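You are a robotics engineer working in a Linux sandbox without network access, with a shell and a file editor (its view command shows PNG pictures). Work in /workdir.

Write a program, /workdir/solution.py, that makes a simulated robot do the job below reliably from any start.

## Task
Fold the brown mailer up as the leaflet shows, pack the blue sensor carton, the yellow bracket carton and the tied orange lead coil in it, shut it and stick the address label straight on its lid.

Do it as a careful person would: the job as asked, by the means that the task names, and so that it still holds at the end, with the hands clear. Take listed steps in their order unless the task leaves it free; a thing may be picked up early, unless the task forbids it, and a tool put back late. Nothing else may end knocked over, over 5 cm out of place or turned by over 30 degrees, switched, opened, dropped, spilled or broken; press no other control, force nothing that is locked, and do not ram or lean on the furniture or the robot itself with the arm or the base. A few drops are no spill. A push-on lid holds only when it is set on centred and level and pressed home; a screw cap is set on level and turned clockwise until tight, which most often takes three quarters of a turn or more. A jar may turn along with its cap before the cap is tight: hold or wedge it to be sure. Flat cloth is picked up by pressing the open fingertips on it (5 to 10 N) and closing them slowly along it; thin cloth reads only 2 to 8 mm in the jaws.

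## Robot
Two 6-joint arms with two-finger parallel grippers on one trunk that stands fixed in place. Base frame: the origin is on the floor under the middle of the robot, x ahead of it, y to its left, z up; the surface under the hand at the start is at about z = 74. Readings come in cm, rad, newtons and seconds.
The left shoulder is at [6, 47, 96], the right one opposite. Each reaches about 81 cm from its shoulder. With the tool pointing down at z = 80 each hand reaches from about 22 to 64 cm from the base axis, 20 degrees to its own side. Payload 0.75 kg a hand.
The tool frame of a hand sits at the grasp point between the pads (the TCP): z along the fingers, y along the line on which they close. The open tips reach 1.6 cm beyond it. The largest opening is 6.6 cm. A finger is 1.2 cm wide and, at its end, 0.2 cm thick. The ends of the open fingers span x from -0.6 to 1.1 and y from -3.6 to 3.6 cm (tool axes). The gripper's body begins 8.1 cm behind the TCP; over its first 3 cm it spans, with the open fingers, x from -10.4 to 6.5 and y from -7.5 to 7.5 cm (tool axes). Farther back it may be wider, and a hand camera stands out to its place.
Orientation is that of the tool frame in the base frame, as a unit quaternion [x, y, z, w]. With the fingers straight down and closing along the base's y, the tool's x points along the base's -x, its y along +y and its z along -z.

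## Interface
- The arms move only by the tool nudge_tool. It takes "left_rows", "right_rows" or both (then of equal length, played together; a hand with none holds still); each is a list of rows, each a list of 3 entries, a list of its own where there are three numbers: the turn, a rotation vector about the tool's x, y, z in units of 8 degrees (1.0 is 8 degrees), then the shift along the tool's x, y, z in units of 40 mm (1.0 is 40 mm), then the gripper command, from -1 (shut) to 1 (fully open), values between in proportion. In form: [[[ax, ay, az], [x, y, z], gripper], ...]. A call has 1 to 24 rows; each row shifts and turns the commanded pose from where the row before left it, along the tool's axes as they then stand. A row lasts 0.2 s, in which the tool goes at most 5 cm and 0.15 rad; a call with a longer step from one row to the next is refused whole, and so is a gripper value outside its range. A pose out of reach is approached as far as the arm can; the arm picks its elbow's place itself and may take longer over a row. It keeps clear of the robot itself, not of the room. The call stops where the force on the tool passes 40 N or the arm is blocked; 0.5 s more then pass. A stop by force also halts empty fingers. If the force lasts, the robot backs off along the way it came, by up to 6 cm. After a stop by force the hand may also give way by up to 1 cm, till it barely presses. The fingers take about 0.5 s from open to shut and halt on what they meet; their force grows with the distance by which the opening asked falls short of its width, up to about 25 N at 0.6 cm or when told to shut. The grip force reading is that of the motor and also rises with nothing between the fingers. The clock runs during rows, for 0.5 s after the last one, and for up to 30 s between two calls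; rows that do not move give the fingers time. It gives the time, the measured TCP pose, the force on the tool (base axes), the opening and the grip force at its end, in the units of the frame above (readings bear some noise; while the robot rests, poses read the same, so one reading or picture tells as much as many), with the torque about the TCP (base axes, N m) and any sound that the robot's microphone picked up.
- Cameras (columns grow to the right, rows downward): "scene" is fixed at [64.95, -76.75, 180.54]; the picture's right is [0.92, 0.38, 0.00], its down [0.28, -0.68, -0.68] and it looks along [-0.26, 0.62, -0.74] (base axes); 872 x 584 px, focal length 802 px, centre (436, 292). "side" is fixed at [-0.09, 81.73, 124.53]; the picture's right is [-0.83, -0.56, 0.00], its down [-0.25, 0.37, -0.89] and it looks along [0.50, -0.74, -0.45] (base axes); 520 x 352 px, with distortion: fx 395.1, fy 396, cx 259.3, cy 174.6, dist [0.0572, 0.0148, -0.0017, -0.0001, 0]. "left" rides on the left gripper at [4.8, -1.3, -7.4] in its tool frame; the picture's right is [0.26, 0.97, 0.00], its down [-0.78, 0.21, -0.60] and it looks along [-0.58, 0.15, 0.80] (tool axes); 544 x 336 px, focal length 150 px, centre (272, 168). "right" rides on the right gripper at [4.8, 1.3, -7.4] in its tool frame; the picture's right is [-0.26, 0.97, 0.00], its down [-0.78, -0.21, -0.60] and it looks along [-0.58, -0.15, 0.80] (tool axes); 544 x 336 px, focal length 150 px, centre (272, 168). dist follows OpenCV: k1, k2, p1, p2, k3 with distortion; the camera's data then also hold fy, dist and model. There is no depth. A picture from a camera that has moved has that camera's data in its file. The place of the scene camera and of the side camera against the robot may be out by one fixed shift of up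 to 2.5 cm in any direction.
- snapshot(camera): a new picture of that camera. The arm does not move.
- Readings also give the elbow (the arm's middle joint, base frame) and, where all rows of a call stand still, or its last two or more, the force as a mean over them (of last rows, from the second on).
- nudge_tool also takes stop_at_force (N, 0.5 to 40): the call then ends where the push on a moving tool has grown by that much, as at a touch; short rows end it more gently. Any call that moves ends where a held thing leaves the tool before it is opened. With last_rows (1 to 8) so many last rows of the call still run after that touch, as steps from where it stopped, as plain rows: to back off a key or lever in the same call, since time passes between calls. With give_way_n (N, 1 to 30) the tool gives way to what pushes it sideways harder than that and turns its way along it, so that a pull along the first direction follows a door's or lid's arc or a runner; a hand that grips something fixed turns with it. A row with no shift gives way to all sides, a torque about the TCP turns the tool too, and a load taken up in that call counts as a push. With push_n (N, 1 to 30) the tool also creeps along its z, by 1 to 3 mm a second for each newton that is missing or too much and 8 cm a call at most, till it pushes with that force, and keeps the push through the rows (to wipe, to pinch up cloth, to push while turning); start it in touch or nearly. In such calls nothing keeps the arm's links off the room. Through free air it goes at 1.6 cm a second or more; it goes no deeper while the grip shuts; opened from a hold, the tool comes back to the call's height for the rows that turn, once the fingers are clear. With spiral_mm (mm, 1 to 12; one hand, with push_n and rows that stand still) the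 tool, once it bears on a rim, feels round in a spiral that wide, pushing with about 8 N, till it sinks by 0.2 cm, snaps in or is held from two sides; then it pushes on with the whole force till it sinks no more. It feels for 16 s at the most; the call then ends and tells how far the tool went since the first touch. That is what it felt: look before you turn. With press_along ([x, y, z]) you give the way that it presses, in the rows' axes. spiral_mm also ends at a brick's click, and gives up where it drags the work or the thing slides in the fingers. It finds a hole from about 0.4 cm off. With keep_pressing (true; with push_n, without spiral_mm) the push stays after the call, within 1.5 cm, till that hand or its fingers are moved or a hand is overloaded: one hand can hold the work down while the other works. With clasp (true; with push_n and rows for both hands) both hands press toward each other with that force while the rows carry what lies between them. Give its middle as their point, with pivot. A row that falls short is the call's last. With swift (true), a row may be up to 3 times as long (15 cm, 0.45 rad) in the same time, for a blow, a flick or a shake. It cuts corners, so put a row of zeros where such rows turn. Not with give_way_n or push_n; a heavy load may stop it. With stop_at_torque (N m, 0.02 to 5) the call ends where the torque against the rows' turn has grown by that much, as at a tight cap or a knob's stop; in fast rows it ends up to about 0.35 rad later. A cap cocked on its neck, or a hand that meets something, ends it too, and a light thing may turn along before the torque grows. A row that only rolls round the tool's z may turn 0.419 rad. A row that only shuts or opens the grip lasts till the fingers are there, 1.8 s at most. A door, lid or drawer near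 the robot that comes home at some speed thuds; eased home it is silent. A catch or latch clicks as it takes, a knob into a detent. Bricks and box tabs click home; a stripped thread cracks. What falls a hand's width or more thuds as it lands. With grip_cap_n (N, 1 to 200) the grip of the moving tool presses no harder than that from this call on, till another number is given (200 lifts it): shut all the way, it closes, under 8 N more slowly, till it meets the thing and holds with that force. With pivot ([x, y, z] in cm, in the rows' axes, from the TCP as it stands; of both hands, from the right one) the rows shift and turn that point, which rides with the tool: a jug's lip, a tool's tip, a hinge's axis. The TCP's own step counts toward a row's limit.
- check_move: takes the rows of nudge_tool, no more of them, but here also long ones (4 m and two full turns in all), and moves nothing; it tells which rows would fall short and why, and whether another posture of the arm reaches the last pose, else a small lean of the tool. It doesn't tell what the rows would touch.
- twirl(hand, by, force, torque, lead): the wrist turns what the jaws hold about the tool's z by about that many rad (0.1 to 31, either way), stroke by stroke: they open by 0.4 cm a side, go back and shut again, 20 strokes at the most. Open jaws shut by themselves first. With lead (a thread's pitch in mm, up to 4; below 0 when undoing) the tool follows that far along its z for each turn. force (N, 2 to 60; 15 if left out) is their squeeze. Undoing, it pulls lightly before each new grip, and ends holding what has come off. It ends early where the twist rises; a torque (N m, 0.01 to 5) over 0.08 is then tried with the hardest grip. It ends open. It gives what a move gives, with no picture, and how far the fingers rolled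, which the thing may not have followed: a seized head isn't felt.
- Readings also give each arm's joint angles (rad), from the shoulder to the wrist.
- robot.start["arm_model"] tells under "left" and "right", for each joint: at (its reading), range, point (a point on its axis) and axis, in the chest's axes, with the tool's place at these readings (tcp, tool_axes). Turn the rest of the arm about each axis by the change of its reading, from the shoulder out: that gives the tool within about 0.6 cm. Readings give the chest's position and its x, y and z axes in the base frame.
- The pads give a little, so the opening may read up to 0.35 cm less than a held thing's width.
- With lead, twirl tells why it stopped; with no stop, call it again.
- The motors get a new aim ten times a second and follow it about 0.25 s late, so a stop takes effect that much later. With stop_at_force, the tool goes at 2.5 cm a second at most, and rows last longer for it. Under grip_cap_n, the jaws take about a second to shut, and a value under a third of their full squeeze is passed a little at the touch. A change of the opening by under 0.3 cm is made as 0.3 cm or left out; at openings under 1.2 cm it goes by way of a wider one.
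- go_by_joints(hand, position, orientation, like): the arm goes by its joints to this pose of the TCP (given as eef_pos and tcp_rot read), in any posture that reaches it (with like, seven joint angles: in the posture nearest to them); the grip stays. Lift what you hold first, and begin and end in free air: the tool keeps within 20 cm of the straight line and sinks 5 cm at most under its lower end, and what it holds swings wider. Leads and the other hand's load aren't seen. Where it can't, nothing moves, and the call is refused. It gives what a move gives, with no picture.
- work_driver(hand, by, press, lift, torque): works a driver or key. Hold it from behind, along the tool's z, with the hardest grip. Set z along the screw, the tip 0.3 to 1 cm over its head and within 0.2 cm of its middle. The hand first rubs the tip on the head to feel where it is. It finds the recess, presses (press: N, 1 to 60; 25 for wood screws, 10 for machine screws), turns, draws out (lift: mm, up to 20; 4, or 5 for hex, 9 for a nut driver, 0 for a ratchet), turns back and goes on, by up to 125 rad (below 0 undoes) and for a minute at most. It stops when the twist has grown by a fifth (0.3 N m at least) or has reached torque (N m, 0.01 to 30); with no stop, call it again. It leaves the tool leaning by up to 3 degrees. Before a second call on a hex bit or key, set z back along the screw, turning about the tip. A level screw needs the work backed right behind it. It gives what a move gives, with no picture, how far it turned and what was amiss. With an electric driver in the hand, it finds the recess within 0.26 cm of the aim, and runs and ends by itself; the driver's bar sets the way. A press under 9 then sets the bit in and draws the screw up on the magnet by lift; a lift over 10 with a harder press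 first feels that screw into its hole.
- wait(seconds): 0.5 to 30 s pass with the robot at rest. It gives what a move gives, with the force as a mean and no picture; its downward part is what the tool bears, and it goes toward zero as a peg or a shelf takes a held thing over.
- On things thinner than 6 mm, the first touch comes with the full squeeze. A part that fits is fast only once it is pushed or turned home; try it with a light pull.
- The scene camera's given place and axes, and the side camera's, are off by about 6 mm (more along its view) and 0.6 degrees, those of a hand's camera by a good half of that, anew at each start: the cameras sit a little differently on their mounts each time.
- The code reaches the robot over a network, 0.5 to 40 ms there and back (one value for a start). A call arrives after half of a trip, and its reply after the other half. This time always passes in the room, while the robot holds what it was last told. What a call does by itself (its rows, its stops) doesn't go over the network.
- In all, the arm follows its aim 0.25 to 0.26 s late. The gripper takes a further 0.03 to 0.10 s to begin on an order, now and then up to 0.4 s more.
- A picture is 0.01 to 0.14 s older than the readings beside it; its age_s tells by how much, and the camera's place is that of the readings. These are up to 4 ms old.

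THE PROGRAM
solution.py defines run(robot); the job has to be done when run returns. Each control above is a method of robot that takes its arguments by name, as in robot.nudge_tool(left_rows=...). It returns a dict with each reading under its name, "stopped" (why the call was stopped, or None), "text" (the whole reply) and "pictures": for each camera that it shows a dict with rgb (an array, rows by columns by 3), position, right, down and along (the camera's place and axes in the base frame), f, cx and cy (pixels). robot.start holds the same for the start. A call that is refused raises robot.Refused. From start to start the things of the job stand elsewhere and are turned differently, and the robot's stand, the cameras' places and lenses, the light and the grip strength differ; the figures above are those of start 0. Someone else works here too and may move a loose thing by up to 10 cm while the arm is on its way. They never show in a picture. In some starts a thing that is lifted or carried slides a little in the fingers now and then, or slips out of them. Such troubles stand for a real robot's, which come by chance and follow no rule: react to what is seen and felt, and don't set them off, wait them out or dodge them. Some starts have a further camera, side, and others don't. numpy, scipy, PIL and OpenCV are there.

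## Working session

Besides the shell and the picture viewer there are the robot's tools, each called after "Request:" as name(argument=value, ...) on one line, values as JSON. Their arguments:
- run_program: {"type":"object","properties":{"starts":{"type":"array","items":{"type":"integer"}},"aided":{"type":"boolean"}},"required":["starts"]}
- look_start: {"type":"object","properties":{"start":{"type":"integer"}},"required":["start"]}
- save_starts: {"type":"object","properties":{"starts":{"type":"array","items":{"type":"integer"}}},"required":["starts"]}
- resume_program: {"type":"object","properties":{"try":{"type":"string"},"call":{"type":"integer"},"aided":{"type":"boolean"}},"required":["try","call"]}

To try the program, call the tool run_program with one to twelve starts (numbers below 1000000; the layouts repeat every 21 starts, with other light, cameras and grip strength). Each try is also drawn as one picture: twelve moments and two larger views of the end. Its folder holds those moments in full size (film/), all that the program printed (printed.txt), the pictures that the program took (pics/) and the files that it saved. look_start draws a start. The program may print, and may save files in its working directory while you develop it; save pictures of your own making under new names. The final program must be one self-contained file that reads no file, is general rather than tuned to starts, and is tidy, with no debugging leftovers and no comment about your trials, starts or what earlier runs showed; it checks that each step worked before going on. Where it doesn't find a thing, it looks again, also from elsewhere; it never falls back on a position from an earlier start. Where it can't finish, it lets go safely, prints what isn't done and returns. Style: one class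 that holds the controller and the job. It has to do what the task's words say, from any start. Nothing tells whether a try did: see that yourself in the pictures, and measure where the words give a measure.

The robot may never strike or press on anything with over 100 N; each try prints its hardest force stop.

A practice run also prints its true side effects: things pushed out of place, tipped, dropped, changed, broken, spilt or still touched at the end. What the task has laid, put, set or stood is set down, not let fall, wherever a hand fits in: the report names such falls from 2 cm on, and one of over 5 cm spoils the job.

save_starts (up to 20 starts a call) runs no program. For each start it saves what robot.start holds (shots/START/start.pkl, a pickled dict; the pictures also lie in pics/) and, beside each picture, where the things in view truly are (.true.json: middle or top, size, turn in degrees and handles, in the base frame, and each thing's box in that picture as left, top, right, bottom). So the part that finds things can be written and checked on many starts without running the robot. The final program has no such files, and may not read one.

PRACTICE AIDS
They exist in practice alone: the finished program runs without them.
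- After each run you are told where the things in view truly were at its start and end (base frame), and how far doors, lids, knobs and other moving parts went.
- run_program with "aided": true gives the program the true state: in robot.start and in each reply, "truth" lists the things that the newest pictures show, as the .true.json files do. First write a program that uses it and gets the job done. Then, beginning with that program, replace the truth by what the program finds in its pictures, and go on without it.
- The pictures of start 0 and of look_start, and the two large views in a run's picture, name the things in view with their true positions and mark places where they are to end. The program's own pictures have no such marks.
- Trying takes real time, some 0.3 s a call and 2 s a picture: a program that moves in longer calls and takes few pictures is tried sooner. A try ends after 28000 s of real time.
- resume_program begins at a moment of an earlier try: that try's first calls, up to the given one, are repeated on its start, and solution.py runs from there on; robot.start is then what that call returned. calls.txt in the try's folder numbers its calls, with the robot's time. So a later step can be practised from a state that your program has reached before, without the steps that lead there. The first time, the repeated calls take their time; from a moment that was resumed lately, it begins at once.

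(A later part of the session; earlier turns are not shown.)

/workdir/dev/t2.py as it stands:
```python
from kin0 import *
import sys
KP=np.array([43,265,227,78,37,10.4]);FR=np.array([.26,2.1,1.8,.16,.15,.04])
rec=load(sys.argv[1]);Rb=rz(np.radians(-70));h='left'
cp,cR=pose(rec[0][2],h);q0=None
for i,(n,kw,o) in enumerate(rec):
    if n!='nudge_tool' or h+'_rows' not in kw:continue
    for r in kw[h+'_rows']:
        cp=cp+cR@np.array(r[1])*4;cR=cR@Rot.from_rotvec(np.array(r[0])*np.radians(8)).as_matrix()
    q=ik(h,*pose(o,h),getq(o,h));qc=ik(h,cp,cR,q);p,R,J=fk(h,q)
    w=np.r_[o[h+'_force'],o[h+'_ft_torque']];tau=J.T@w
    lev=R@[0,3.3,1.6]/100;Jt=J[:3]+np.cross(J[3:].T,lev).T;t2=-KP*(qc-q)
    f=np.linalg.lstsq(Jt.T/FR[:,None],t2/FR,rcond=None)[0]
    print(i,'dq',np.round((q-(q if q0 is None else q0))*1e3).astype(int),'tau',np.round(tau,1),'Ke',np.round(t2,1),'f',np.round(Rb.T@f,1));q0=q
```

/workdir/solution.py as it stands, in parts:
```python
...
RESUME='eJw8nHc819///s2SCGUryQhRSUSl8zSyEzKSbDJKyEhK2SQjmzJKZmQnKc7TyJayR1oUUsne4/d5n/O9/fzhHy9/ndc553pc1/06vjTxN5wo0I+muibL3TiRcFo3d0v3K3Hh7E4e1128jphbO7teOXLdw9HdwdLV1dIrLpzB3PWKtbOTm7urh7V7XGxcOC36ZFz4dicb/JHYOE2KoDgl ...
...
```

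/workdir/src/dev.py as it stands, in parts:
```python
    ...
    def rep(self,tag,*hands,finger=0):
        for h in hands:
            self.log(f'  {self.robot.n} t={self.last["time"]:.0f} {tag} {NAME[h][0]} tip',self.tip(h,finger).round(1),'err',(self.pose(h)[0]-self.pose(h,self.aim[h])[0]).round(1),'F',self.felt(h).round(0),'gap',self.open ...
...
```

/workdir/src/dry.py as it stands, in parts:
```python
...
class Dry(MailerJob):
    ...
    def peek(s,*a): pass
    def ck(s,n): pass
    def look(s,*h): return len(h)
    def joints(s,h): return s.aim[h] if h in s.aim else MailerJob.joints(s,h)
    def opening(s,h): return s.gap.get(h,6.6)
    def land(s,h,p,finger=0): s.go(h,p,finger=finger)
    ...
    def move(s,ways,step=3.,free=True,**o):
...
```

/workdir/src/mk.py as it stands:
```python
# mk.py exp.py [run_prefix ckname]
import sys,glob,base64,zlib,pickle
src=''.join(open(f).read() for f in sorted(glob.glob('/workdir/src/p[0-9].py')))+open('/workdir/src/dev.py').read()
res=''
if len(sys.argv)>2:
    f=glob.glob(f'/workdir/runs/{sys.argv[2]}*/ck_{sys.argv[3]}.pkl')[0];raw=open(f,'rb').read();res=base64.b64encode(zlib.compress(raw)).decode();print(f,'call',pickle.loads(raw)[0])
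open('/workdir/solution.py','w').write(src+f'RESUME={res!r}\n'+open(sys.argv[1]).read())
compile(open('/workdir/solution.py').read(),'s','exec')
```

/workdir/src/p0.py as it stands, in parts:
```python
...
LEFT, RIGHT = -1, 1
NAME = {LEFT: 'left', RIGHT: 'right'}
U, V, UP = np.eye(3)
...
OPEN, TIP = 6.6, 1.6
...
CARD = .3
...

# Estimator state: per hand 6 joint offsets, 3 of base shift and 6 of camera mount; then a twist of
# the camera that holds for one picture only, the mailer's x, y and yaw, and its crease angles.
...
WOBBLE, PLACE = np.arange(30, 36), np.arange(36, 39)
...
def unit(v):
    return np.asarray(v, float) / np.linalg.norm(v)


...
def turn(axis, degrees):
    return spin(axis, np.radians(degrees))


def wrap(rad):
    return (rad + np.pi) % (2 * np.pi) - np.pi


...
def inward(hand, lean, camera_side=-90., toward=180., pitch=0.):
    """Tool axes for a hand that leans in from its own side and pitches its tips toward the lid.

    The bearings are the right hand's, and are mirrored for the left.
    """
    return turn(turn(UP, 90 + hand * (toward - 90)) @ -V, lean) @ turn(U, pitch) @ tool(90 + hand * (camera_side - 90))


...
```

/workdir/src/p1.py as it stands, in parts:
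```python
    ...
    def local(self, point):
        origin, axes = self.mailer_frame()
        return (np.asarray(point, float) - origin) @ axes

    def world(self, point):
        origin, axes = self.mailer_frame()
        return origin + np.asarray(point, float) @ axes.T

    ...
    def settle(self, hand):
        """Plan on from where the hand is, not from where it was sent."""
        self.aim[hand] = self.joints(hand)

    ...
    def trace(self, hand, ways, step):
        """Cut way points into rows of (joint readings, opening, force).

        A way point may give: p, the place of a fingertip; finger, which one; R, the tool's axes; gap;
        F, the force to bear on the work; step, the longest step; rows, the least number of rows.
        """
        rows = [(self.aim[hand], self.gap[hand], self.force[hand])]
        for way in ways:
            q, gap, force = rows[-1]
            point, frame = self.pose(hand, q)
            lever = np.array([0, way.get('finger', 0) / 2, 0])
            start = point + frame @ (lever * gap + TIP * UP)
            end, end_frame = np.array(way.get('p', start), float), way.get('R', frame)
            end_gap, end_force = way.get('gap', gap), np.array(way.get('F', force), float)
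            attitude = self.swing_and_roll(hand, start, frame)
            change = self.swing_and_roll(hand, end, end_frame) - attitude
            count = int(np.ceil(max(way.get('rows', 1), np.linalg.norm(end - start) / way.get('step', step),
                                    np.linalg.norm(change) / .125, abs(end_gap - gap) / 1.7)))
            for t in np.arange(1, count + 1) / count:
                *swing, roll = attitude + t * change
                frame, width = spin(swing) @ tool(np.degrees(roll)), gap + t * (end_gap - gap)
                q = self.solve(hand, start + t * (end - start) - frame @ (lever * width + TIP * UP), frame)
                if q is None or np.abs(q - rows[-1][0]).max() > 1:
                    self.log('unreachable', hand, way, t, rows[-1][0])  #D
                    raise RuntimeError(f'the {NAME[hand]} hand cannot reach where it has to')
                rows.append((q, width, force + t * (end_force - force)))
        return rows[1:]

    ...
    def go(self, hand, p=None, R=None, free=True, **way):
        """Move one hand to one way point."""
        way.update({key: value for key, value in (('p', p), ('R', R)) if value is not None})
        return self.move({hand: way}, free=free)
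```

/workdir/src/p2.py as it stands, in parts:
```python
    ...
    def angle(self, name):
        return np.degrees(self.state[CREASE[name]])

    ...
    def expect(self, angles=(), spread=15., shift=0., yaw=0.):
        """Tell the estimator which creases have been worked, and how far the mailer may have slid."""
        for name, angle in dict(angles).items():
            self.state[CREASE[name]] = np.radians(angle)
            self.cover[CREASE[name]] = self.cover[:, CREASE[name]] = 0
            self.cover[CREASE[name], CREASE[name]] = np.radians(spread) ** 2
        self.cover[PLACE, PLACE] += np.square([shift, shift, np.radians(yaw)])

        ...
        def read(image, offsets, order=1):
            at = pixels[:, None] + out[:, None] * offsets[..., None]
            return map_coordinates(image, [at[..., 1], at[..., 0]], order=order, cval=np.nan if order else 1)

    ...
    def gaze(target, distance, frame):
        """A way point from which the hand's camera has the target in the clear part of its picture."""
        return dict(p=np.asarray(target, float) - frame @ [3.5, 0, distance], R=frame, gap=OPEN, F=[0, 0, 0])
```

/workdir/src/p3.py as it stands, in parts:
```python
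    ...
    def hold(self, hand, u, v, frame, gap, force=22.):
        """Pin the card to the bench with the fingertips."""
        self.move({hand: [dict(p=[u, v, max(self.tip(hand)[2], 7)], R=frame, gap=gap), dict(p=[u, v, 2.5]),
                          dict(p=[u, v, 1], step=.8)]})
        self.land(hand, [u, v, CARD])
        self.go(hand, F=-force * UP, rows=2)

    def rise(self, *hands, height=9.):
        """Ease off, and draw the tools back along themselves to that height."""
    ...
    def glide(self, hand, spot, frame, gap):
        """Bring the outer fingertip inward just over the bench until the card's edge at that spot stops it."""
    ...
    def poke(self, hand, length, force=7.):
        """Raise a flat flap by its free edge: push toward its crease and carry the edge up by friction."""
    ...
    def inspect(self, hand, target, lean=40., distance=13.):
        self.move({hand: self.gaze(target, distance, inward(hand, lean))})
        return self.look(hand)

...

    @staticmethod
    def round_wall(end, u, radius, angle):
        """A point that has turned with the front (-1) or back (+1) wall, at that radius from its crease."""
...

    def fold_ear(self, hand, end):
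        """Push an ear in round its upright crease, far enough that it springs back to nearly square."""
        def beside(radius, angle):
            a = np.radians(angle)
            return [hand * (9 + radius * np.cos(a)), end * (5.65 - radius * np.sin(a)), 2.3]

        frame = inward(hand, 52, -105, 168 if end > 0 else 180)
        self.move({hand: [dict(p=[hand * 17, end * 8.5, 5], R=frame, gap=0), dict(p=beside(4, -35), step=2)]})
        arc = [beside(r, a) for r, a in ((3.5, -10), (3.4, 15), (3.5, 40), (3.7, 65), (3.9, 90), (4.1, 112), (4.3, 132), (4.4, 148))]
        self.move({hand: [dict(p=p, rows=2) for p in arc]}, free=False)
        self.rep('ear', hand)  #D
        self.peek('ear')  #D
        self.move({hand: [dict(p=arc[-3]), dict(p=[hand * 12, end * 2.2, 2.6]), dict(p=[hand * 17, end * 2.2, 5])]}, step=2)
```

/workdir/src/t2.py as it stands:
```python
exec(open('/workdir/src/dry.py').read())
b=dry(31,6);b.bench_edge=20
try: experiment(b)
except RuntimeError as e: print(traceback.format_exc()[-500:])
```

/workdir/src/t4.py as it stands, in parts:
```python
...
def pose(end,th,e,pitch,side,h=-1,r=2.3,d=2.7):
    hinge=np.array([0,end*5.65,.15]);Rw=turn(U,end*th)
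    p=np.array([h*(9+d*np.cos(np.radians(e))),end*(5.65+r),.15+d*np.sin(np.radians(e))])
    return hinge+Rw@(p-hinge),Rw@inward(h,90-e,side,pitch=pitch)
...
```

```bash
cd /workdir/src; python3 - <<'E'
s=open('p3.py').read()
a=s.index("    @staticmethod\n    def round_wall");b=s.index("    def fold_ear")
new='''    def pinch_ear(self, end):
        """Stand the left ear of the front (-1) or back (+1) wall up and pinch it. The ear's angle, or None."""
        if not self.glide(LEFT, (-14, end * 7.9), inward(LEFT, 20), 3.5):
            return None
        root = self.poke(LEFT, 5)[0]
        lean, pitch = (12, -35) if end > 0 else (2, 45)
        under = [dict(p=[root - out, end * 7.9, z], R=inward(LEFT, tilt, pitch=t * pitch), finger=1)
                 for out, z, tilt, t in ((6, .55, 42, 0), (4.4, .55, 42, 0), (3.2, 1.1, 42, 0), (2, 2, 25, 0),
                                         (1, 2.6, lean + 4, .2), (.2 + 2.8 * np.tan(np.radians(lean)), 2.8, lean, 1))]
        self.move({LEFT: under + [dict(gap=0, finger=1, rows=4), dict(rows=2)]}, step=1, free=False)
        self.rep('pinch', LEFT)  #D
        self.peek('pinched')  #D
        self.settle(LEFT)
        return 90 - lean if self.opening(LEFT) > .08 else None

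    def crank_wall(self, end, ear, x):
        """Fold a wall over onto the floor by its pinched ear, so that it springs back upright; halfway, slide to x."""
        hinge, root = np.array([0, end * 5.65, CARD / 2]), np.array([-9, 0, CARD / 2])
        tip, frame = self.tip(LEFT), self.pose(LEFT)[1]
        slide = self.local([x, *self.world(0 * UP)[1:]])

        def bent(angle, slid=1.):
            own = turn(V, np.interp(angle, *EAR_PATH[end]) - ear)
            wall = turn(U, end * angle)
            return dict(p=hinge + wall @ (root + own @ (tip - root) - hinge) + .2 * UP + slid * slide, R=wall @ own @ frame)

        self.rise(RIGHT, height=5)
        self.hold(RIGHT, 17.5, -1, inward(RIGHT, 12, 180), 0, 8)
        self.move({LEFT: [bent(a, 0) for a in range(5, 61, 5)]}, free=False)
        self.rep('60', LEFT)  #D
        self.peek('60')  #D
        if np.linalg.norm(slide) > .5:
            self.move({LEFT: bent(60), RIGHT: dict(p=self.tip(RIGHT) + slide, F=2.5 * unit(slide) - 8 * UP)}, step=1.2, free=False)
            self.go(RIGHT, F=-10 * UP)
            self.rep('slid', *NAME)  #D
            self.peek('slid')  #D
        for a0 in range(65, 171, 30):  #D
            self.move({LEFT: [bent(a) for a in range(a0, min(a0 + 30, 171), 5)]}, free=False)  #D
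            self.rep(str(a0 + 25), LEFT)  #D
            self.peek()  #D
        back = [bent(a) for a in range(165, 74, -5)]
        self.move({LEFT: back + [dict(gap=2, rows=3), dict(p=back[-1]['p'] - 8 * back[-1]['R'][:, 2])]}, free=False)
        self.state[PLACE[0]] = x

'''
open('p3.py','w').write(s[:a]+new+s[b:])
s=open('p0.py').read()
s=s.replace("# Estimator state:","""# While a wall is cranked over by an ear: the wall's angles, and the ear's that keep the hand off the bench.
EAR_PATH = {1: ((0, 20, 60, 90, 120, 170), (78, 60, 25, -5, -45, -78)),
            -1: ((0, 20, 40, 70, 90, 150, 170), (88, 88, 75, 22, 2, -45, -47))}

# Estimator state:""")
open('p0.py','w').write(s)
E
cat > x2.py <<'E'
def overview(b,*hands):
    b.move({h:b.gaze([h*9,-4,2],15,inward(h,40)) for h in hands});return b.look(*hands)
def floor_hold(b):
    R=inward(RIGHT,0,90,pitch=10*(b.state[PLACE[0]]>37));b.go(RIGHT,[9,-2,12],R,gap=OPEN);b.hold(RIGHT,5.6,-1.5,R,OPEN)
def need(b,n,a):
    assert b.angle(n)>a,n
def experiment(b):
    for end,n in((1,'back'),(-1,'front')):
        floor_hold(b);b.expect(shift=.2,yaw=1);b.inspect(LEFT,[-10,5*end,0])
        e=b.pinch_ear(end);assert e;b.ck(n+'pinch')
        b.crank_wall(end,e,41)
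        b.expect({n:85,(n+' ear',LEFT):0},shift=.7,yaw=3);b.expect({'lid':0},6);b.rise(RIGHT,height=13);overview(b,LEFT,RIGHT);b.ck(n);b.peek();need(b,n,70)
E
python3 mk.py x2.py 023 placed; sed -i 's/def opening(s,h): return s.gap.get(h,6.6)/def opening(s,h): return max(s.gap.get(h,6.6),.18)/' dry.py; python3 t2.py
```

```text
/workdir/runs/023_start20/ck_placed.pkl call 28
hold:544<crank_wall:659<experiment:758 {'r d405 tuck': -0.3}
unreachable -1 [-11.2   -4.26   2.69] 0.9019607843137255 [-26.  40.  97. -45.  63. 167.]
Traceback (most recent call last):
  File "/workdir/src/t2.py", line 3, in <module>
    try: experiment(b)
         ~~~~~~~~~~^^^
  File "<string>", line 758, in experiment
  File "<string>", line 669, in crank_wall
  File "<string>", line 23, in move
  File "<string>", line 223, in trace
RuntimeError: the left hand cannot reach where it has to
```

```bash
cd /workdir/src; python3 - <<'E'
s=open('p1.py').read()
s=s.replace("""            count = int(np.ceil(max(way.get('rows', 1)""","""            if np.trace(frame.T @ end_frame) > 2.7:
                change[3] = wrap(change[3])
            count = int(np.ceil(max(way.get('rows', 1)""")
open('p1.py','w').write(s)
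s=open('p3.py').read()
s=s.replace("self.hold(RIGHT, 17.5, -1, inward(RIGHT, 12, 180), 0, 8)","self.hold(RIGHT, 17.5, -1, inward(RIGHT, 12, 90), 0, 8)")
open('p3.py','w').write(s)
E
python3 mk.py x2.py 023 placed;  python3 t2.py
```

```text
/workdir/runs/023_start20/ck_placed.pkl call 28
crank_wall:671<experiment:760 {'l cam bearL': -0.2, 'l cam wingL': 0.4, 'l wrist wingL': 0.5}
crank_wall:675<experiment:760 {'l cam bearL': 0.3, 'l cam wingL': 0.4}
```

Request:
resume_program(try="023_start20", call=28, aided=true)

```text
start 20: the program ran to its end; ended at 165 s after 88 calls; force stops 0; side effects: none; picture: runs/028_start20/film.png
truly, at the start (base frame, cm): brown mailer middle [31.3, 0.2, 74.1], turned -87.0 degrees; blue sensor carton middle [35.0, 38.4, 74.9], turned -115.0 degrees; brown mailer inside top [31.7, 0.3, 74.3], turned -87.0 degrees; yellow bracket carton middle [44.7, 23.5, 74.9], turned 130.0 degrees; tied orange lead coil middle [64.7, 34.0, 74.8], turned -112.0 degrees; address label middle [27.2, -33.1, 81.5], turned -118.0 degrees; brown mailer back wall middle [39.8, 0.7, 74.1], turned to -0.0 degrees (shut 90.0, open 0.0); brown mailer right back ear middle [40.3, -10.8, 74.1], turned to 0.0 degrees (shut 90.0, open 0.0); brown mailer right outer wall middle [32.0, -12.0, 74.1], turned to -0.0 degrees (shut 90.0, open 0.0); brown mailer right wall top middle [32.2, -15.2, 74.1], turned to 0.0 degrees (shut 90.0, open 0.0); brown mailer front wall middle [22.8, -0.2, 74.1], turned to 0.0 degrees (shut 90.0, open 0.0); brown mailer right front ear middle [23.5, -11.7, 74.1], turned to -0.0 degrees (shut 90.0, open 0.0); brown mailer lid middle [48.2, 1.2, 74.1], turned to -0.0 degrees (shut 90.0, open 0.0);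 brown mailer right inner wall middle [32.3, -18.4, 74.1], turned to 0.0 degrees (shut 90.0, open 0.0); brown mailer right lid wing middle [48.9, -9.1, 74.1], turned to 0.0 degrees (shut 90.0, open 0.0); brown mailer left back ear middle [39.0, 12.2, 74.1], turned to 0.0 degrees (shut 90.0, open 0.0)
truly, at the end (base frame, cm): brown mailer middle [41.5, 7.0, 74.3], turned -94.0 degrees; blue sensor carton middle [35.0, 38.4, 74.9], turned -115.0 degrees; brown mailer inside top [41.9, 7.0, 74.5], turned -94.0 degrees; yellow bracket carton middle [51.9, 22.3, 74.9], turned 106.0 degrees; tied orange lead coil middle [64.7, 34.0, 74.8], turned -112.0 degrees; address label middle [27.2, -33.1, 81.5], turned -118.0 degrees; brown mailer left lid wing middle [51.1, 16.8, 85.1], turned to 0.0 degrees (shut 90.0, open 0.0); brown mailer left inner wall middle [42.9, 25.6, 74.2], turned to 0.7 degrees (shut 90.0, open 0.0); brown mailer right lid wing middle [49.8, -3.8, 85.4], turned to -6.0 degrees (shut 90.0, open 0.0); brown mailer left front ear middle [36.3, 19.0, 76.8], turned to 2.5 degrees (shut 90.0, open 0.0); brown mailer right inner wall middle [40.1, -11.6, 74.1], turned to 1.4 degrees (shut 90.0, open 0.0); brown mailer left wall top middle [42.6, 22.5, 74.2], turned to 1.0 degrees (shut 90.0, open 0.0); brown mailer right wall top middle [40.3, -8.4, 74.2], turned to 1.7 degrees (shut 90.0, open 0.0); brown mailer left outer wall middle [42.4, 19.2, 74.2], turned to 1.0 degrees (shut 90.0, open 0.0); brown mailer right front ear middle [34.0, -3.8, 77.1], turned to -10.9 degrees (shut 90.0, open 0.0); brown mailer left back ear middle [49.2, 17.9, 76.6], turned to -11.0 degrees (shut 90.0, open 0.0)
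truly, parts that move: brown mailer back wall turns from 90 (shut) to 0 (open) degrees: -0 at the start, -0 to 144.7 on the way, 71.9 at the end; brown mailer right back ear turns from 90 (shut) to 0 (open) degrees: 0 at the start, -16.3 to 0 on the way, -3.7 at the end; brown mailer right outer wall turns from 90 (shut) to 0 (open) degrees: -0 at the start, -17.9 to 0.8 on the way, -4.2 at the end; brown mailer right wall top turns from 90 (shut) to 0 (open) degrees: 0 at the start, -0.2 to 6.4 on the way, 1.7 at the end; brown mailer front wall turns from 90 (shut) to 0 (open) degrees: 0 at the start, 0 to 58.1 on the way, 58.1 at the end; brown mailer right front ear turns from 90 (shut) to 0 (open) degrees: -0 at the start, -24.7 to 0.8 on the way, -10.9 at the end; brown mailer lid turns from 90 (shut) to 0 (open) degrees: -0 at the start, -0 to 0.9 on the way, 0.9 at the end; brown mailer right inner wall turns from 90 (shut) to 0 (open) degrees: 0 at the start, 0 to 7.4 on the way, 1.4 at the end
```

```bash
cd /workdir; ./L | grep -v "glide\|lever" | cut -c1-190; python3 sheet.py last scene 4 0.8 280,130,620,420
```

```text
/workdir/runs/028_start20
  33 t=43 land r tip [ 5.5 -1.5 -0.1] err [-0.1  0.   0.4] F [ 3. -2.  9.] gap 6.53 0.0
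 look pic11 l ok 180 0.25 [ 30.9   5.4 -91.5] err [ 0.  -0.1 -0.5] 
  38 t=49 land l tip [-16.3   8.2  -0.1] err [0.1 0.3 0.3] F [-6. -6. 11.] gap 3.54 0.8
  46 t=63 pinch l tip [-9.4  8.1  2.7] err [ 0.3  0.2 -0.1] F [ 6.  7. -0.] gap 0.18 32.4
 #47 pic12 pinched TRUE [30.9, 5.5] -91.0  bearL=77
== ck backpinch 47 t=63
  51 t=69 land r tip [17.3 -1.  -0. ] err [-0.2 -0.   0.5] F [ 6. -5. 11.] gap 0.0 25.5
  53 t=72 60 l tip [-11.4   6.1   3. ] err [-0.1  0.2 -0. ] F [0. 1. 1.] gap 0.18 32.6
 #54 pic13 60 TRUE [31.1, 5.7] -91.0  bearL=25
  56 t=76 slid l tip [-11.5  15.9   2.9] err [ 0.   0.  -0.2] F [-0. -4.  1.] gap 0.18 33.1
  56 t=76 slid r tip [17.3  9.  -0.1] err [ 0.3 -0.1 -0. ] F [ 1. -0.  6.] gap 0.0 25.9
 #57 pic14 slid TRUE [40.8, 5.6] -92.0  bearL=25
  58 t=78 90 l tip [-11.7  15.9   2.8] err [0.2 0.1 0. ] F [ 1. -5.  2.] gap 0.18 32.8
 #59 pic15  TRUE [40.8, 5.6] -92.0 tilt 1 bearL=-5
  60 t=81 120 l tip [-11.   16.    3.1] err [ 0.2  0.1 -0.2] F [ 1. -0. -1.] gap 0.18 32.9
 #61 pic16  TRUE [40.7, 5.6] -92.0  bearL=-44
  62 t=83 150 l tip [-10.3  14.9   3.5] err [ 0.1  0.1 -0. ] F [ 4.  4. -1.] gap 0.21 32.8
 #63 pic17  TRUE [40.5, 5.7] -91.0 tilt 1 bearL=-64 bearR=-5 outerR=-3 wingR=-7
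  64 t=84 180 l tip [-9.8 14.2  3.6] err [0.1 0.4 0.3] F [5. 6. 2.] gap 0.26 32.6
 #65 pic18  TRUE [39.9, 5.9] -90.0 tilt 1 back=145 bearL=-80 bearR=-16 outerR=-3 innerR=2 wingR=-7
 look pic19 l ok 146 0.25 [ 40.5   5.9 -93.2] err [-0.1 -0.1 -0.2] back=70 lid=7 bearL=-7(-7) bearR=0(-4) outerR=-0(-7) wingR=0(-6)
 look pic20 r ok 169 0.50 [ 40.4   5.9 -93.4] err [-0.2 -0.1 -0.4] back=71 lid=6 bearL=-7(-7) bearR=0(-4) outerR=-0(-7) wingR=0(-6)
== ck back 72 t=101
 #73 pic21  TRUE [40.6, 6.0] -93.0 tilt 2 bearL=-7 bearR=-4 outerR=-7 ridgeR=3 innerR=2 wingR=-6
  78 t=112 land r tip [ 5.5 -1.4 -0.1] err [-0.1  0.1  0.4] F [ 6. -4.  7.] gap 6.58 0.1
 look pic22 l ok 143 0.25 [ 40.5   6.  -93.5] err [-0.2 -0.2 -0.5] back=70(73) lid=6 bearL=-7 bearR=0(-4)
  83 t=117 land l tip [-16.4  -7.7  -0.1] err [-0.   0.1  0.3] F [-3. -1. 12.] gap 3.46 0.4
  92 t=132 pinch l tip [-8.9 -7.9  2.7] err [ 0.4 -0.  -0.1] F [11.  5. -2.] gap 0.18 33.1
 #93 pic23 pinched TRUE [40.4, 6.5] -93.0  back=72 fearL=87 bearR=-4
== ck frontpinch 93 t=132
  97 t=138 land r tip [17.4 -0.9 -0.1] err [-0.1  0.1  0.4] F [ 5. -4.  8.] gap 0.0 25.8
  99 t=142 60 l tip [-11.8  -4.9   2.9] err [-0.9  0.3 -0.3] F [-7. -2.  3.] gap 0.18 32.9
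 #100 pic24 60 TRUE [40.9, 7.3] -93.0 tilt 1 front=58 fearL=40 bearR=-4
  101 t=144 90 l tip [-12.3  -4.3   2.6] err [-0.8  0.6 -0. ] F [-3.  1.  1.] gap 0.18 33.2
 #102 pic25  TRUE [41.6, 7.0] -95.0 tilt 1 bearL=-7 bearR=-4
  103 t=146 120 l tip [-12.2  -4.2   2.5] err [-0.7  0.5 -0.2] F [-6. -5.  2.] gap 0.18 32.7
 #104 pic26  TRUE [41.6, 7.0] -95.0  fearL=-24 bearL=-5 bearR=-4 outerR=-2
  105 t=148 150 l tip [-11.6  -3.6   2.9] err [-0.6  0.4 -0. ] F [-7. -7.  4.] gap 0.29 33.3
 #106 pic27  TRUE [41.8, 7.0] -96.0 tilt 1 fearL=-50 bearL=-4 fearR=-6 bearR=-4 outerR=-5 ridgeR=2 innerR=2
  107 t=149 180 l tip [-11.8  -2.6   2.6] err [-1.   0.6  0.2] F [-10.  -9.  10.] gap 0.6 32.8
 #108 pic28  TRUE [42.1, 7.0] -96.0 tilt 2 fearL=-40 bearL=-5 fearR=-25 bearR=-4 outerR=-6 ridgeR=2 innerR=2
 look pic29 l ok 217 0.25 [ 41.3   6.9 -94.8] err [-0.2 -0.1 -0.8] front=78 back=70 bearL=-7(-11) fearR=0(-11) wingR=0(-6)
 look pic30 r ok 213 0.50 [ 41.3   6.9 -94.8] err [-0.2 -0.1 -0.8] front=78 back=70 bearL=-7(-11) fearR=0(-11) wingR=-0(-6)
== ck front 115 t=165
 #116 pic31  TRUE [41.5, 7.0] -94.0 tilt 1 fearL=2 bearL=-11 fearR=-11 ridgeR=2 wingR=-6
end t=165 calls 116
/workdir/runs/028_start20 15
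```

View /workdir/v/s.png

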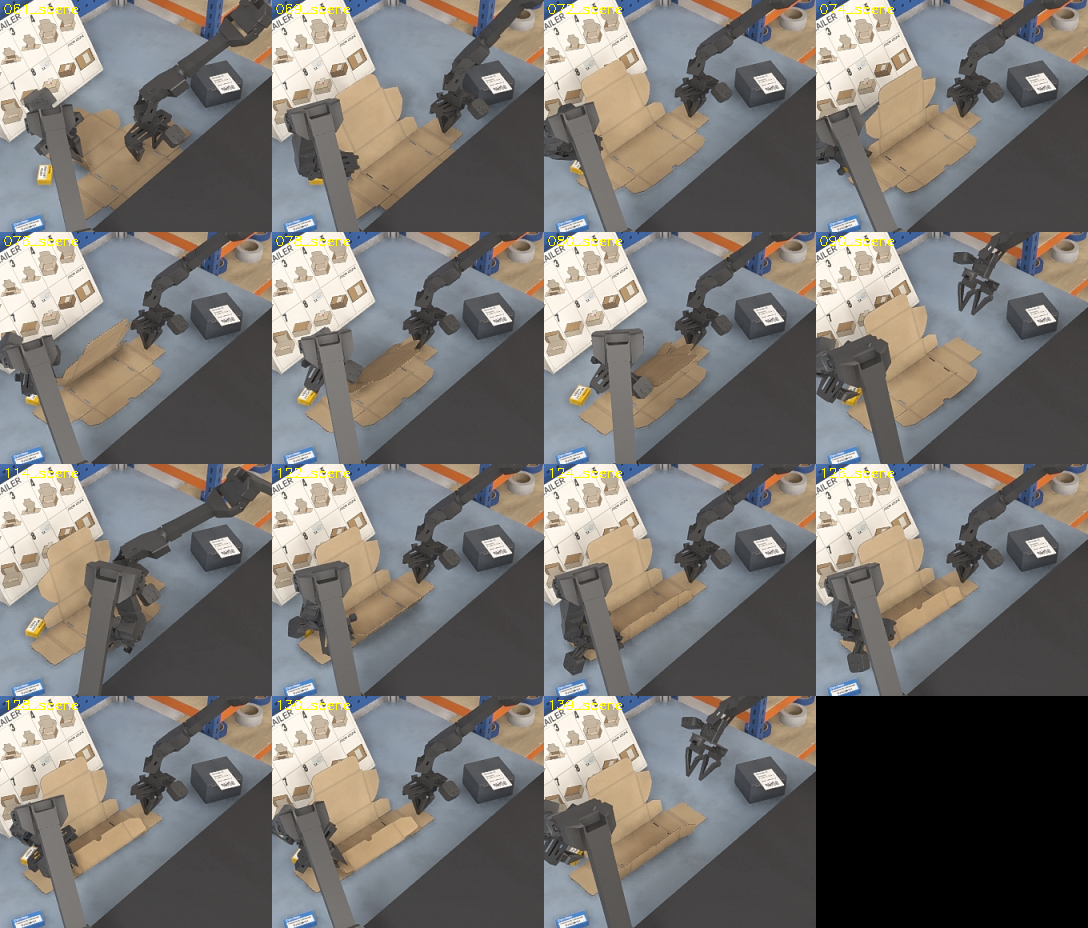

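```bash
cd /workdir/src; python3 - <<'E'
s=open('p3.py').read()
a=s.index("        self.rise(RIGHT, height=5)");b=s.index("    def fold_ear")
new='''        def behind(angle):
            return dict(p=hinge + turn(U, end * angle) @ [4, end * 4.3, -.35] + slide, F=-(angle > 140) * 6 * UP)

        self.rise(RIGHT, height=5)
        self.hold(RIGHT, 17.5, -1, inward(RIGHT, 12, 90), 0, 8)
        self.move({LEFT: [bent(a, 0) for a in range(5, 61, 5)]}, free=False)
        if np.linalg.norm(slide) > .5:
            self.move({LEFT: bent(60), RIGHT: dict(p=self.tip(RIGHT) + slide, F=2.5 * unit(slide) - 8 * UP)}, step=1.2, free=False)
            self.go(RIGHT, F=-10 * UP)
        self.move({LEFT: [bent(a) for a in range(65, 136, 5)]}, free=False)
        self.rep('135', LEFT)  #D
        self.peek('135')  #D
        self.rise(RIGHT, height=7)
        above = behind(112)['p'] + 3 * UP
        self.move({RIGHT: [dict(p=above + 15 * U, R=inward(RIGHT, 10, -90 * end, pitch=10 * (end < 0))), dict(p=above), behind(120)]})
        over = {LEFT: [bent(a) for a in np.linspace(135, 170, 8)], RIGHT: [behind(a) for a in np.linspace(130, 177, 8)]}
        self.move({LEFT: over[LEFT] + [dict(rows=2)], RIGHT: over[RIGHT] + [dict(F=-12 * UP, rows=2)]}, free=False)
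        self.rep('pressed', *NAME)  #D
        self.peek('pressed')  #D
        self.move({hand: ways[::-1] for hand, ways in over.items()}, free=False)
        self.move({RIGHT: [dict(p=above), dict(p=above + 15 * U + 3 * UP)]})
        back = [bent(a) for a in range(130, 99, -5)]
        self.move({LEFT: back + [dict(gap=2.5, rows=3), dict(p=back[-1]['p'] - 8 * back[-1]['R'][:, 2])]}, free=False)
        self.state[PLACE[0]] = x

'''
open('p3.py','w').write(s[:a]+new+s[b:])
E
cat > x2.py <<'E'
def overview(b,*hands):
    b.move({h:b.gaze([h*9,-4,2],15,inward(h,40)) for h in hands});return b.look(*hands)
def floor_hold(b):
    R=inward(RIGHT,0,90,pitch=10*(b.state[PLACE[0]]>37));b.go(RIGHT,[9,-2,12],R,gap=OPEN);b.hold(RIGHT,5.6,-1.5,R,OPEN)
def flap_hold(b,hand):
    b.go(hand,[hand*19,-2,12],inward(hand,12,180),gap=OPEN);b.hold(hand,hand*18.5,0,inward(hand,12,180),OPEN,22)
def need(b,n,a):
    assert b.angle(n)>a,n
def experiment(b):
    for end,n in((1,'back'),(-1,'front')):
        if end<0 or not RESUME or isinstance(b,globals().get('Dry',int)):
            floor_hold(b);b.expect(shift=.2,yaw=1);b.inspect(LEFT,[-10,5*end,0])
            e=b.pinch_ear(end);assert e;b.ck(n+'pinch')
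        else: e=78
        b.crank_wall(end,e,41)
        b.expect({n:85,(n+' ear',LEFT):-15,(n+' ear',RIGHT):-10},shift=.7,yaw=3);b.expect({'lid':0},6);overview(b,LEFT,RIGHT);b.ck(n);b.peek();need(b,n,75)
    for h in (LEFT,RIGHT):
        flap_hold(b,-h)
        for end,n in((1,'back ear'),(-1,'front ear')):
            b.fold_ear(h,end);b.expect({(n,h):76},shift=.3,yaw=1);b.expect({'back':b.angle('back'),'front':b.angle('front')},6)
        b.rise(-h);overview(b,LEFT,RIGHT);b.ck('ears'+NAME[h]);b.peek()
E
python3 mk.py x2.py 028 backpinch;  python3 t2.py
```

```text
/workdir/runs/028_start20/ck_backpinch.pkl call 47
crank_wall:674<experiment:771 {'r limit2': 0.1}Traceback (most recent call last):
  File "/workdir/src/t2.py", line 3, in <module>
    try: experiment(b)
         ~~~~~~~~~~^^^
  File "<string>", line 771, in experiment
  File "<string>", line 675, in crank_wall
  File "<string>", line 661, in behind
TypeError: The numpy boolean negative, the `-` operator, is not supported, use the `~` operator or the logical_not function instead.
```

```bash
cd /workdir/src; sed -i 's/F=-(angle > 140) \* 6 \* UP/F=-6 * (angle > 140) * UP/; s/R=inward(RIGHT, 10, -90 \* end, pitch=10 \* (end < 0))/R=inward(RIGHT, 20 + 5 * end, -90 * end, pitch=10 * (end < 0))/' p3.py; python3 mk.py x2.py 028 backpinch;  python3 t2.py
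```

```text
/workdir/runs/028_start20/ck_backpinch.pkl call 47
crank_wall:676<experiment:771 {'l cam bearL': 0.1, 'l cam wingL': 0.4, 'l wrist wingL': 0.5}
crank_wall:679<experiment:771 {'l cam bearL': 0.1, 'l cam wingL': 0.4, 'l wrist wingL': 0.5}
fold_ear:692<experiment:776 {'l finger bearL': -0.3}
fold_ear:692<experiment:776 {'l finger fearL': -0.3}
fold_ear:692<experiment:776 {'r rail block': 0.3, 'r finger bearR': -0.3}
fold_ear:697<experiment:776 {'r rail block': 0.3}
fold_ear:692<experiment:776 {'r rail block': 0.3, 'r finger fearR': -0.3}
fold_ear:697<experiment:776 {'r rail block': 0.3, 'r finger fearR': 0.5}
overview:758<experiment:777 {'r rail block': 0.5}
```

```bash
cd /workdir/src; python3 - <<'E'
s=open('p3.py').read()
s=s.replace("[dict(p=[hand * 17, end * 8.5, 5], R=frame, gap=0), dict(p=beside(4, -35), step=2)]","[dict(p=[hand * 16, end * 10, 6], R=frame, gap=0), dict(p=beside(5, -60), step=2)]")
s=s.replace("((3.5, -10), (3.4, 15)","((4, -35), (3.5, -10), (3.4, 15)")
open('p3.py','w').write(s)
E
python3 mk.py x2.py 028 backpinch;  python3 t2.py
```

```text
/workdir/runs/028_start20/ck_backpinch.pkl call 47
crank_wall:676<experiment:771 {'l cam bearL': 0.1, 'l cam wingL': 0.4, 'l wrist wingL': 0.5}
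crank_wall:679<experiment:771 {'l cam bearL': 0.1, 'l cam wingL': 0.4, 'l wrist wingL': 0.5}
fold_ear:692<experiment:776 {'l rail wingL': -0.1, 'l finger bearL': 0.1}
fold_ear:694<experiment:776 {'l rail wingL': 0.3}
fold_ear:692<experiment:776 {'r rail wingR': -0.1, 'r finger bearR': 0.5}
fold_ear:694<experiment:776 {'r rail wingR': 0.3}
fold_ear:697<experiment:776 {'r rail block': 0.3}
fold_ear:692<experiment:776 {'r rail block': 0.5}
fold_ear:697<experiment:776 {'r rail block': 0.3, 'r finger fearR': 0.5}
overview:758<experiment:777 {'r rail block': 0.5}
```

Request:
resume_program(try="028_start20", call=47, aided=true)

```text
start 20: the program ran to its end; ended at 235 s after 100 calls; force stops 0; side effects: none; picture: runs/029_start20/film.png
truly, at the start (base frame, cm): brown mailer middle [31.3, 0.2, 74.1], turned -87.0 degrees; blue sensor carton middle [35.0, 38.4, 74.9], turned -115.0 degrees; brown mailer inside top [31.7, 0.3, 74.3], turned -87.0 degrees; yellow bracket carton middle [44.7, 23.5, 74.9], turned 130.0 degrees; tied orange lead coil middle [64.7, 34.0, 74.8], turned -112.0 degrees; address label middle [27.2, -33.1, 81.5], turned -118.0 degrees; brown mailer back wall middle [39.8, 0.7, 74.1], turned to -0.0 degrees (shut 90.0, open 0.0); brown mailer right back ear middle [40.3, -10.8, 74.1], turned to 0.0 degrees (shut 90.0, open 0.0); brown mailer right outer wall middle [32.0, -12.0, 74.1], turned to -0.0 degrees (shut 90.0, open 0.0); brown mailer right wall top middle [32.2, -15.2, 74.1], turned to 0.0 degrees (shut 90.0, open 0.0); brown mailer front wall middle [22.8, -0.2, 74.1], turned to 0.0 degrees (shut 90.0, open 0.0); brown mailer right front ear middle [23.5, -11.7, 74.1], turned to -0.0 degrees (shut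 90.0, open 0.0); brown mailer lid middle [48.2, 1.2, 74.1], turned to -0.0 degrees (shut 90.0, open 0.0); brown mailer right inner wall middle [32.3, -18.4, 74.1], turned to 0.0 degrees (shut 90.0, open 0.0); brown mailer right lid wing middle [48.9, -9.1, 74.1], turned to 0.0 degrees (shut 90.0, open 0.0); brown mailer left back ear middle [39.0, 12.2, 74.1], turned to 0.0 degrees (shut 90.0, open 0.0)
truly, at the end (base frame, cm): brown mailer middle [45.4, 10.2, 74.2], turned -82.0 degrees; blue sensor carton middle [35.0, 38.4, 74.9], turned -115.0 degrees; brown mailer inside top [45.8, 10.3, 74.3], turned -82.0 degrees; yellow bracket carton middle [54.7, 21.7, 74.9], turned 108.0 degrees; tied orange lead coil middle [64.7, 34.0, 74.8], turned -112.0 degrees; address label middle [27.2, -33.1, 81.5], turned -118.0 degrees; brown mailer left lid wing middle [52.7, 21.6, 85.1], turned to 0.0 degrees (shut 90.0, open 0.0); brown mailer right lid wing middle [55.7, 1.2, 85.0], turned to -10.3 degrees (shut 90.0, open 0.0); brown mailer left inner wall middle [43.0, 28.7, 74.2], turned to 0.4 degrees (shut 90.0, open 0.0); brown mailer right inner wall middle [47.8, -8.3, 74.2], turned to 0.2 degrees (shut 90.0, open 0.0); brown mailer left wall top middle [43.4, 25.6, 74.2], turned to -0.3 degrees (shut 90.0, open 0.0); brown mailer right wall top middle [47.4, -5.1, 74.2], turned to -0.3 degrees (shut 90.0, open 0.0); brown mailer left front ear middle [40.2, 19.3, 77.4], turned to 74.0 degrees (shut 90.0, open 0.0); brown mailer right front ear middle [42.7, 0.1, 77.4], turned to 74.5 degrees (shut 90.0, open 0.0); brown mailer left back ear middle [48.2, 20.4, 77.5], turned to 72.0 degrees (shut 90.0, open 0.0); brown mailer right back ear middle [50.8, 1.1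, 77.4], turned to 71.3 degrees (shut 90.0, open 0.0)
truly, parts that move: brown mailer back wall turns from 90 (shut) to 0 (open) degrees: -0 at the start, -0 to 146.4 on the way, 74.6 at the end; brown mailer right back ear turns from 90 (shut) to 0 (open) degrees: 0 at the start, -20.3 to 142.2 on the way, 71.3 at the end; brown mailer right outer wall turns from 90 (shut) to 0 (open) degrees: -0 at the start, -1.7 to 0.6 on the way, 0.1 at the end; brown mailer right wall top turns from 90 (shut) to 0 (open) degrees: 0 at the start, -0.3 to 0.5 on the way, -0.3 at the end; brown mailer front wall turns from 90 (shut) to 0 (open) degrees: 0 at the start, 0 to 152.5 on the way, 76.5 at the end; brown mailer right front ear turns from 90 (shut) to 0 (open) degrees: -0 at the start, -32.3 to 147.6 on the way, 74.5 at the end; brown mailer lid turns from 90 (shut) to 0 (open) degrees: -0 at the start, -0.6 to -0 on the way, -0 at the end; brown mailer right inner wall turns from 90 (shut) to 0 (open) degrees: 0 at the start, 0 to 1 on the way, 0.2 at the end
```

```bash
cd /workdir; ./L | grep -v "glide\|lever\|land" | cut -c1-190; python3 sheet.py last scene 4 0.8 280,130,620,420
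```

```text
/workdir/runs/029_start20
  57 t=82 135 l tip [-10.7  15.4   3.4] err [ 0.1 -0.  -0.1] F [3. 5. 0.] gap 0.18 32.7
 #58 pic13 135 TRUE [40.7, 5.7] -91.0  bearL=-54 outerR=-2
  62 t=94 pressed l tip [-10.1  14.4   3.6] err [-0.1  0.6  0.4] F [5. 5. 2.] gap 0.23 32.8
  62 t=94 pressed r tip [ 3.8 12.4  1.8] err [0.1 0.9 1.1] F [-3.  5. 16.] gap 0.0 25.9
 #63 pic14 pressed TRUE [39.9, 6.2] -92.0  back=146 bearL=-78 bearR=-20 wingR=-10
 look pic15 l ok 143 0.25 [  38.7    8.  -101.6] err [ 0.1 -0.2 -0.6] back=79 bearL=-26(-24) bearR=-5(-7) wingR=0(-10)
 look pic16 r ok 196 0.50 [  38.7    7.9 -101.6] err [ 0.1 -0.3 -0.6] back=81 bearL=-27(-24) bearR=-7(-7) wingR=0(-10)
== ck back 69 t=106
 #70 pic17  TRUE [38.6, 8.2] -101.0  bearL=-24 bearR=-7 wingR=-10
 look pic18 l ok 170 0.25 [  38.7    8.  -101.8] err [ 0.1 -0.2 -0.8] back=80(81) bearL=-26 bearR=-7(-7)
  89 t=137 pinch l tip [-8.7 -7.6  3. ] err [0.6 0.2 0.1] F [10.  5.  0.] gap 0.21 33.7
 #90 pic19 pinched TRUE [38.5, 8.4] -101.0  back=80 fearL=86 bearR=-7
== ck frontpinch 90 t=137
  99 t=153 135 l tip [-12.   -2.5   2.6] err [-0.   0.3 -0. ] F [-1. -3.  2.] gap 0.18 32.9
 #100 pic20 135 TRUE [41.6, 8.6] -102.0  fearL=-34 bearL=-24 bearR=-7
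  103 t=160 pressed l tip [-11.7  -1.6   2.7] err [-0.   0.1  0.3] F [-3. -7.  9.] gap 0.42 32.7
  103 t=160 pressed r tip [3.3 0.9 1.7] err [-0.2 -0.1  1. ] F [ 5. -2. 19.] gap 0.0 25.8
 #104 pic21 pressed TRUE [42.6, 8.7] -99.0  front=152 back=77 fearL=-45 bearL=-24 fearR=-32
 look pic22 l ok 212 0.25 [ 45.    9.9 -83.6] err [-0.4 -0.4 -0.6] front=85 back=80 lid=-7(-0) fearL=4(4) bearL=-26(-24) fearR=-15(-16) bearR=-7
 look pic23 r ok 321 0.50 [ 45.1   9.8 -83.3] err [-0.3 -0.5 -0.3] front=85 back=80 lid=-6(-0) fearL=4(4) bearL=-26(-24) fearR=-15(-16) bearR=-7
== ck front 111 t=175
 #112 pic24  TRUE [45.4, 10.3] -83.0  fearL=4 bearL=-24 fearR=-16
  119 t=189 ear l tip [-5.3  3.3  1.9] err [-0.1 -0.  -0.4] F [-2. -4.  2.] gap 0.0 25.5
 #120 pic25 ear TRUE [45.4, 10.3] -83.0  back=75 fearL=4 bearL=144 fearR=-16 bearR=-7
  123 t=198 ear l tip [-5.6 -2.7  2.1] err [-0.3  0.6 -0.1] F [ 0.  4. -3.] gap 0.0 25.8
 #124 pic26 ear TRUE [45.4, 10.3] -83.0  front=77 fearL=147 bearL=72 fearR=-16 bearR=-7
 look pic27 l ok 269 0.25 [ 45.2   9.8 -83.2] err [-0.2 -0.4 -0.2] front=77 back=74 lid=-6 fearL=93(74) bearL=80(72) fearR=-15(-16) bearR=-7 wingR=-0(-10)
 look pic28 r ok 197 0.50 [ 45.2   9.7 -83.4] err [-0.2 -0.5 -0.4] front=76 back=75 lid=-6 fearL=83(74) bearL=75(72) fearR=-16(-16) bearR=-7 wingR=-0(-10)
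== ck earsleft 129 t=205
 #130 pic29  TRUE [45.4, 10.2] -83.0  fearL=74 bearL=72 fearR=-16 wingR=-10
  136 t=219 ear r tip [5.2 3.2 2. ] err [-0.1 -0.1 -0.3] F [ 5. -6.  2.] gap 0.0 23.2
 #137 pic30 ear TRUE [45.4, 10.2] -83.0  back=75 fearL=74 bearL=72 bearR=142 wingR=-10
  140 t=227 ear r tip [ 5.4 -2.9  2.2] err [ 0.1  0.4 -0.1] F [-2.  6. -4.] gap 0.0 23.1
 #141 pic31 ear TRUE [45.4, 10.2] -83.0  front=76 fearL=74 bearL=72 fearR=148 bearR=71
 look pic32 l ok 233 0.50 [ 45.2   9.8 -82.8] err [-0.2 -0.4 -0.8] front=75 back=74 lid=-5 fearL=84(74) bearL=76(72) fearR=76(74) bearR=69(71) wingR=-0(-10)
 look pic33 r ok 241 0.50 [ 45.2   9.9 -83. ] err [-0.2 -0.3 -1. ] front=75 back=75 lid=-5 fearL=82(74) bearL=75(72) fearR=77(74) bearR=68(71) wingR=-0(-10)
== ck earsright 146 t=234
 #147 pic34  TRUE [45.4, 10.2] -82.0  fearL=74 bearL=72 fearR=74 bearR=71 wingR=-10
end t=234 calls 147
/workdir/runs/029_start20 14
```

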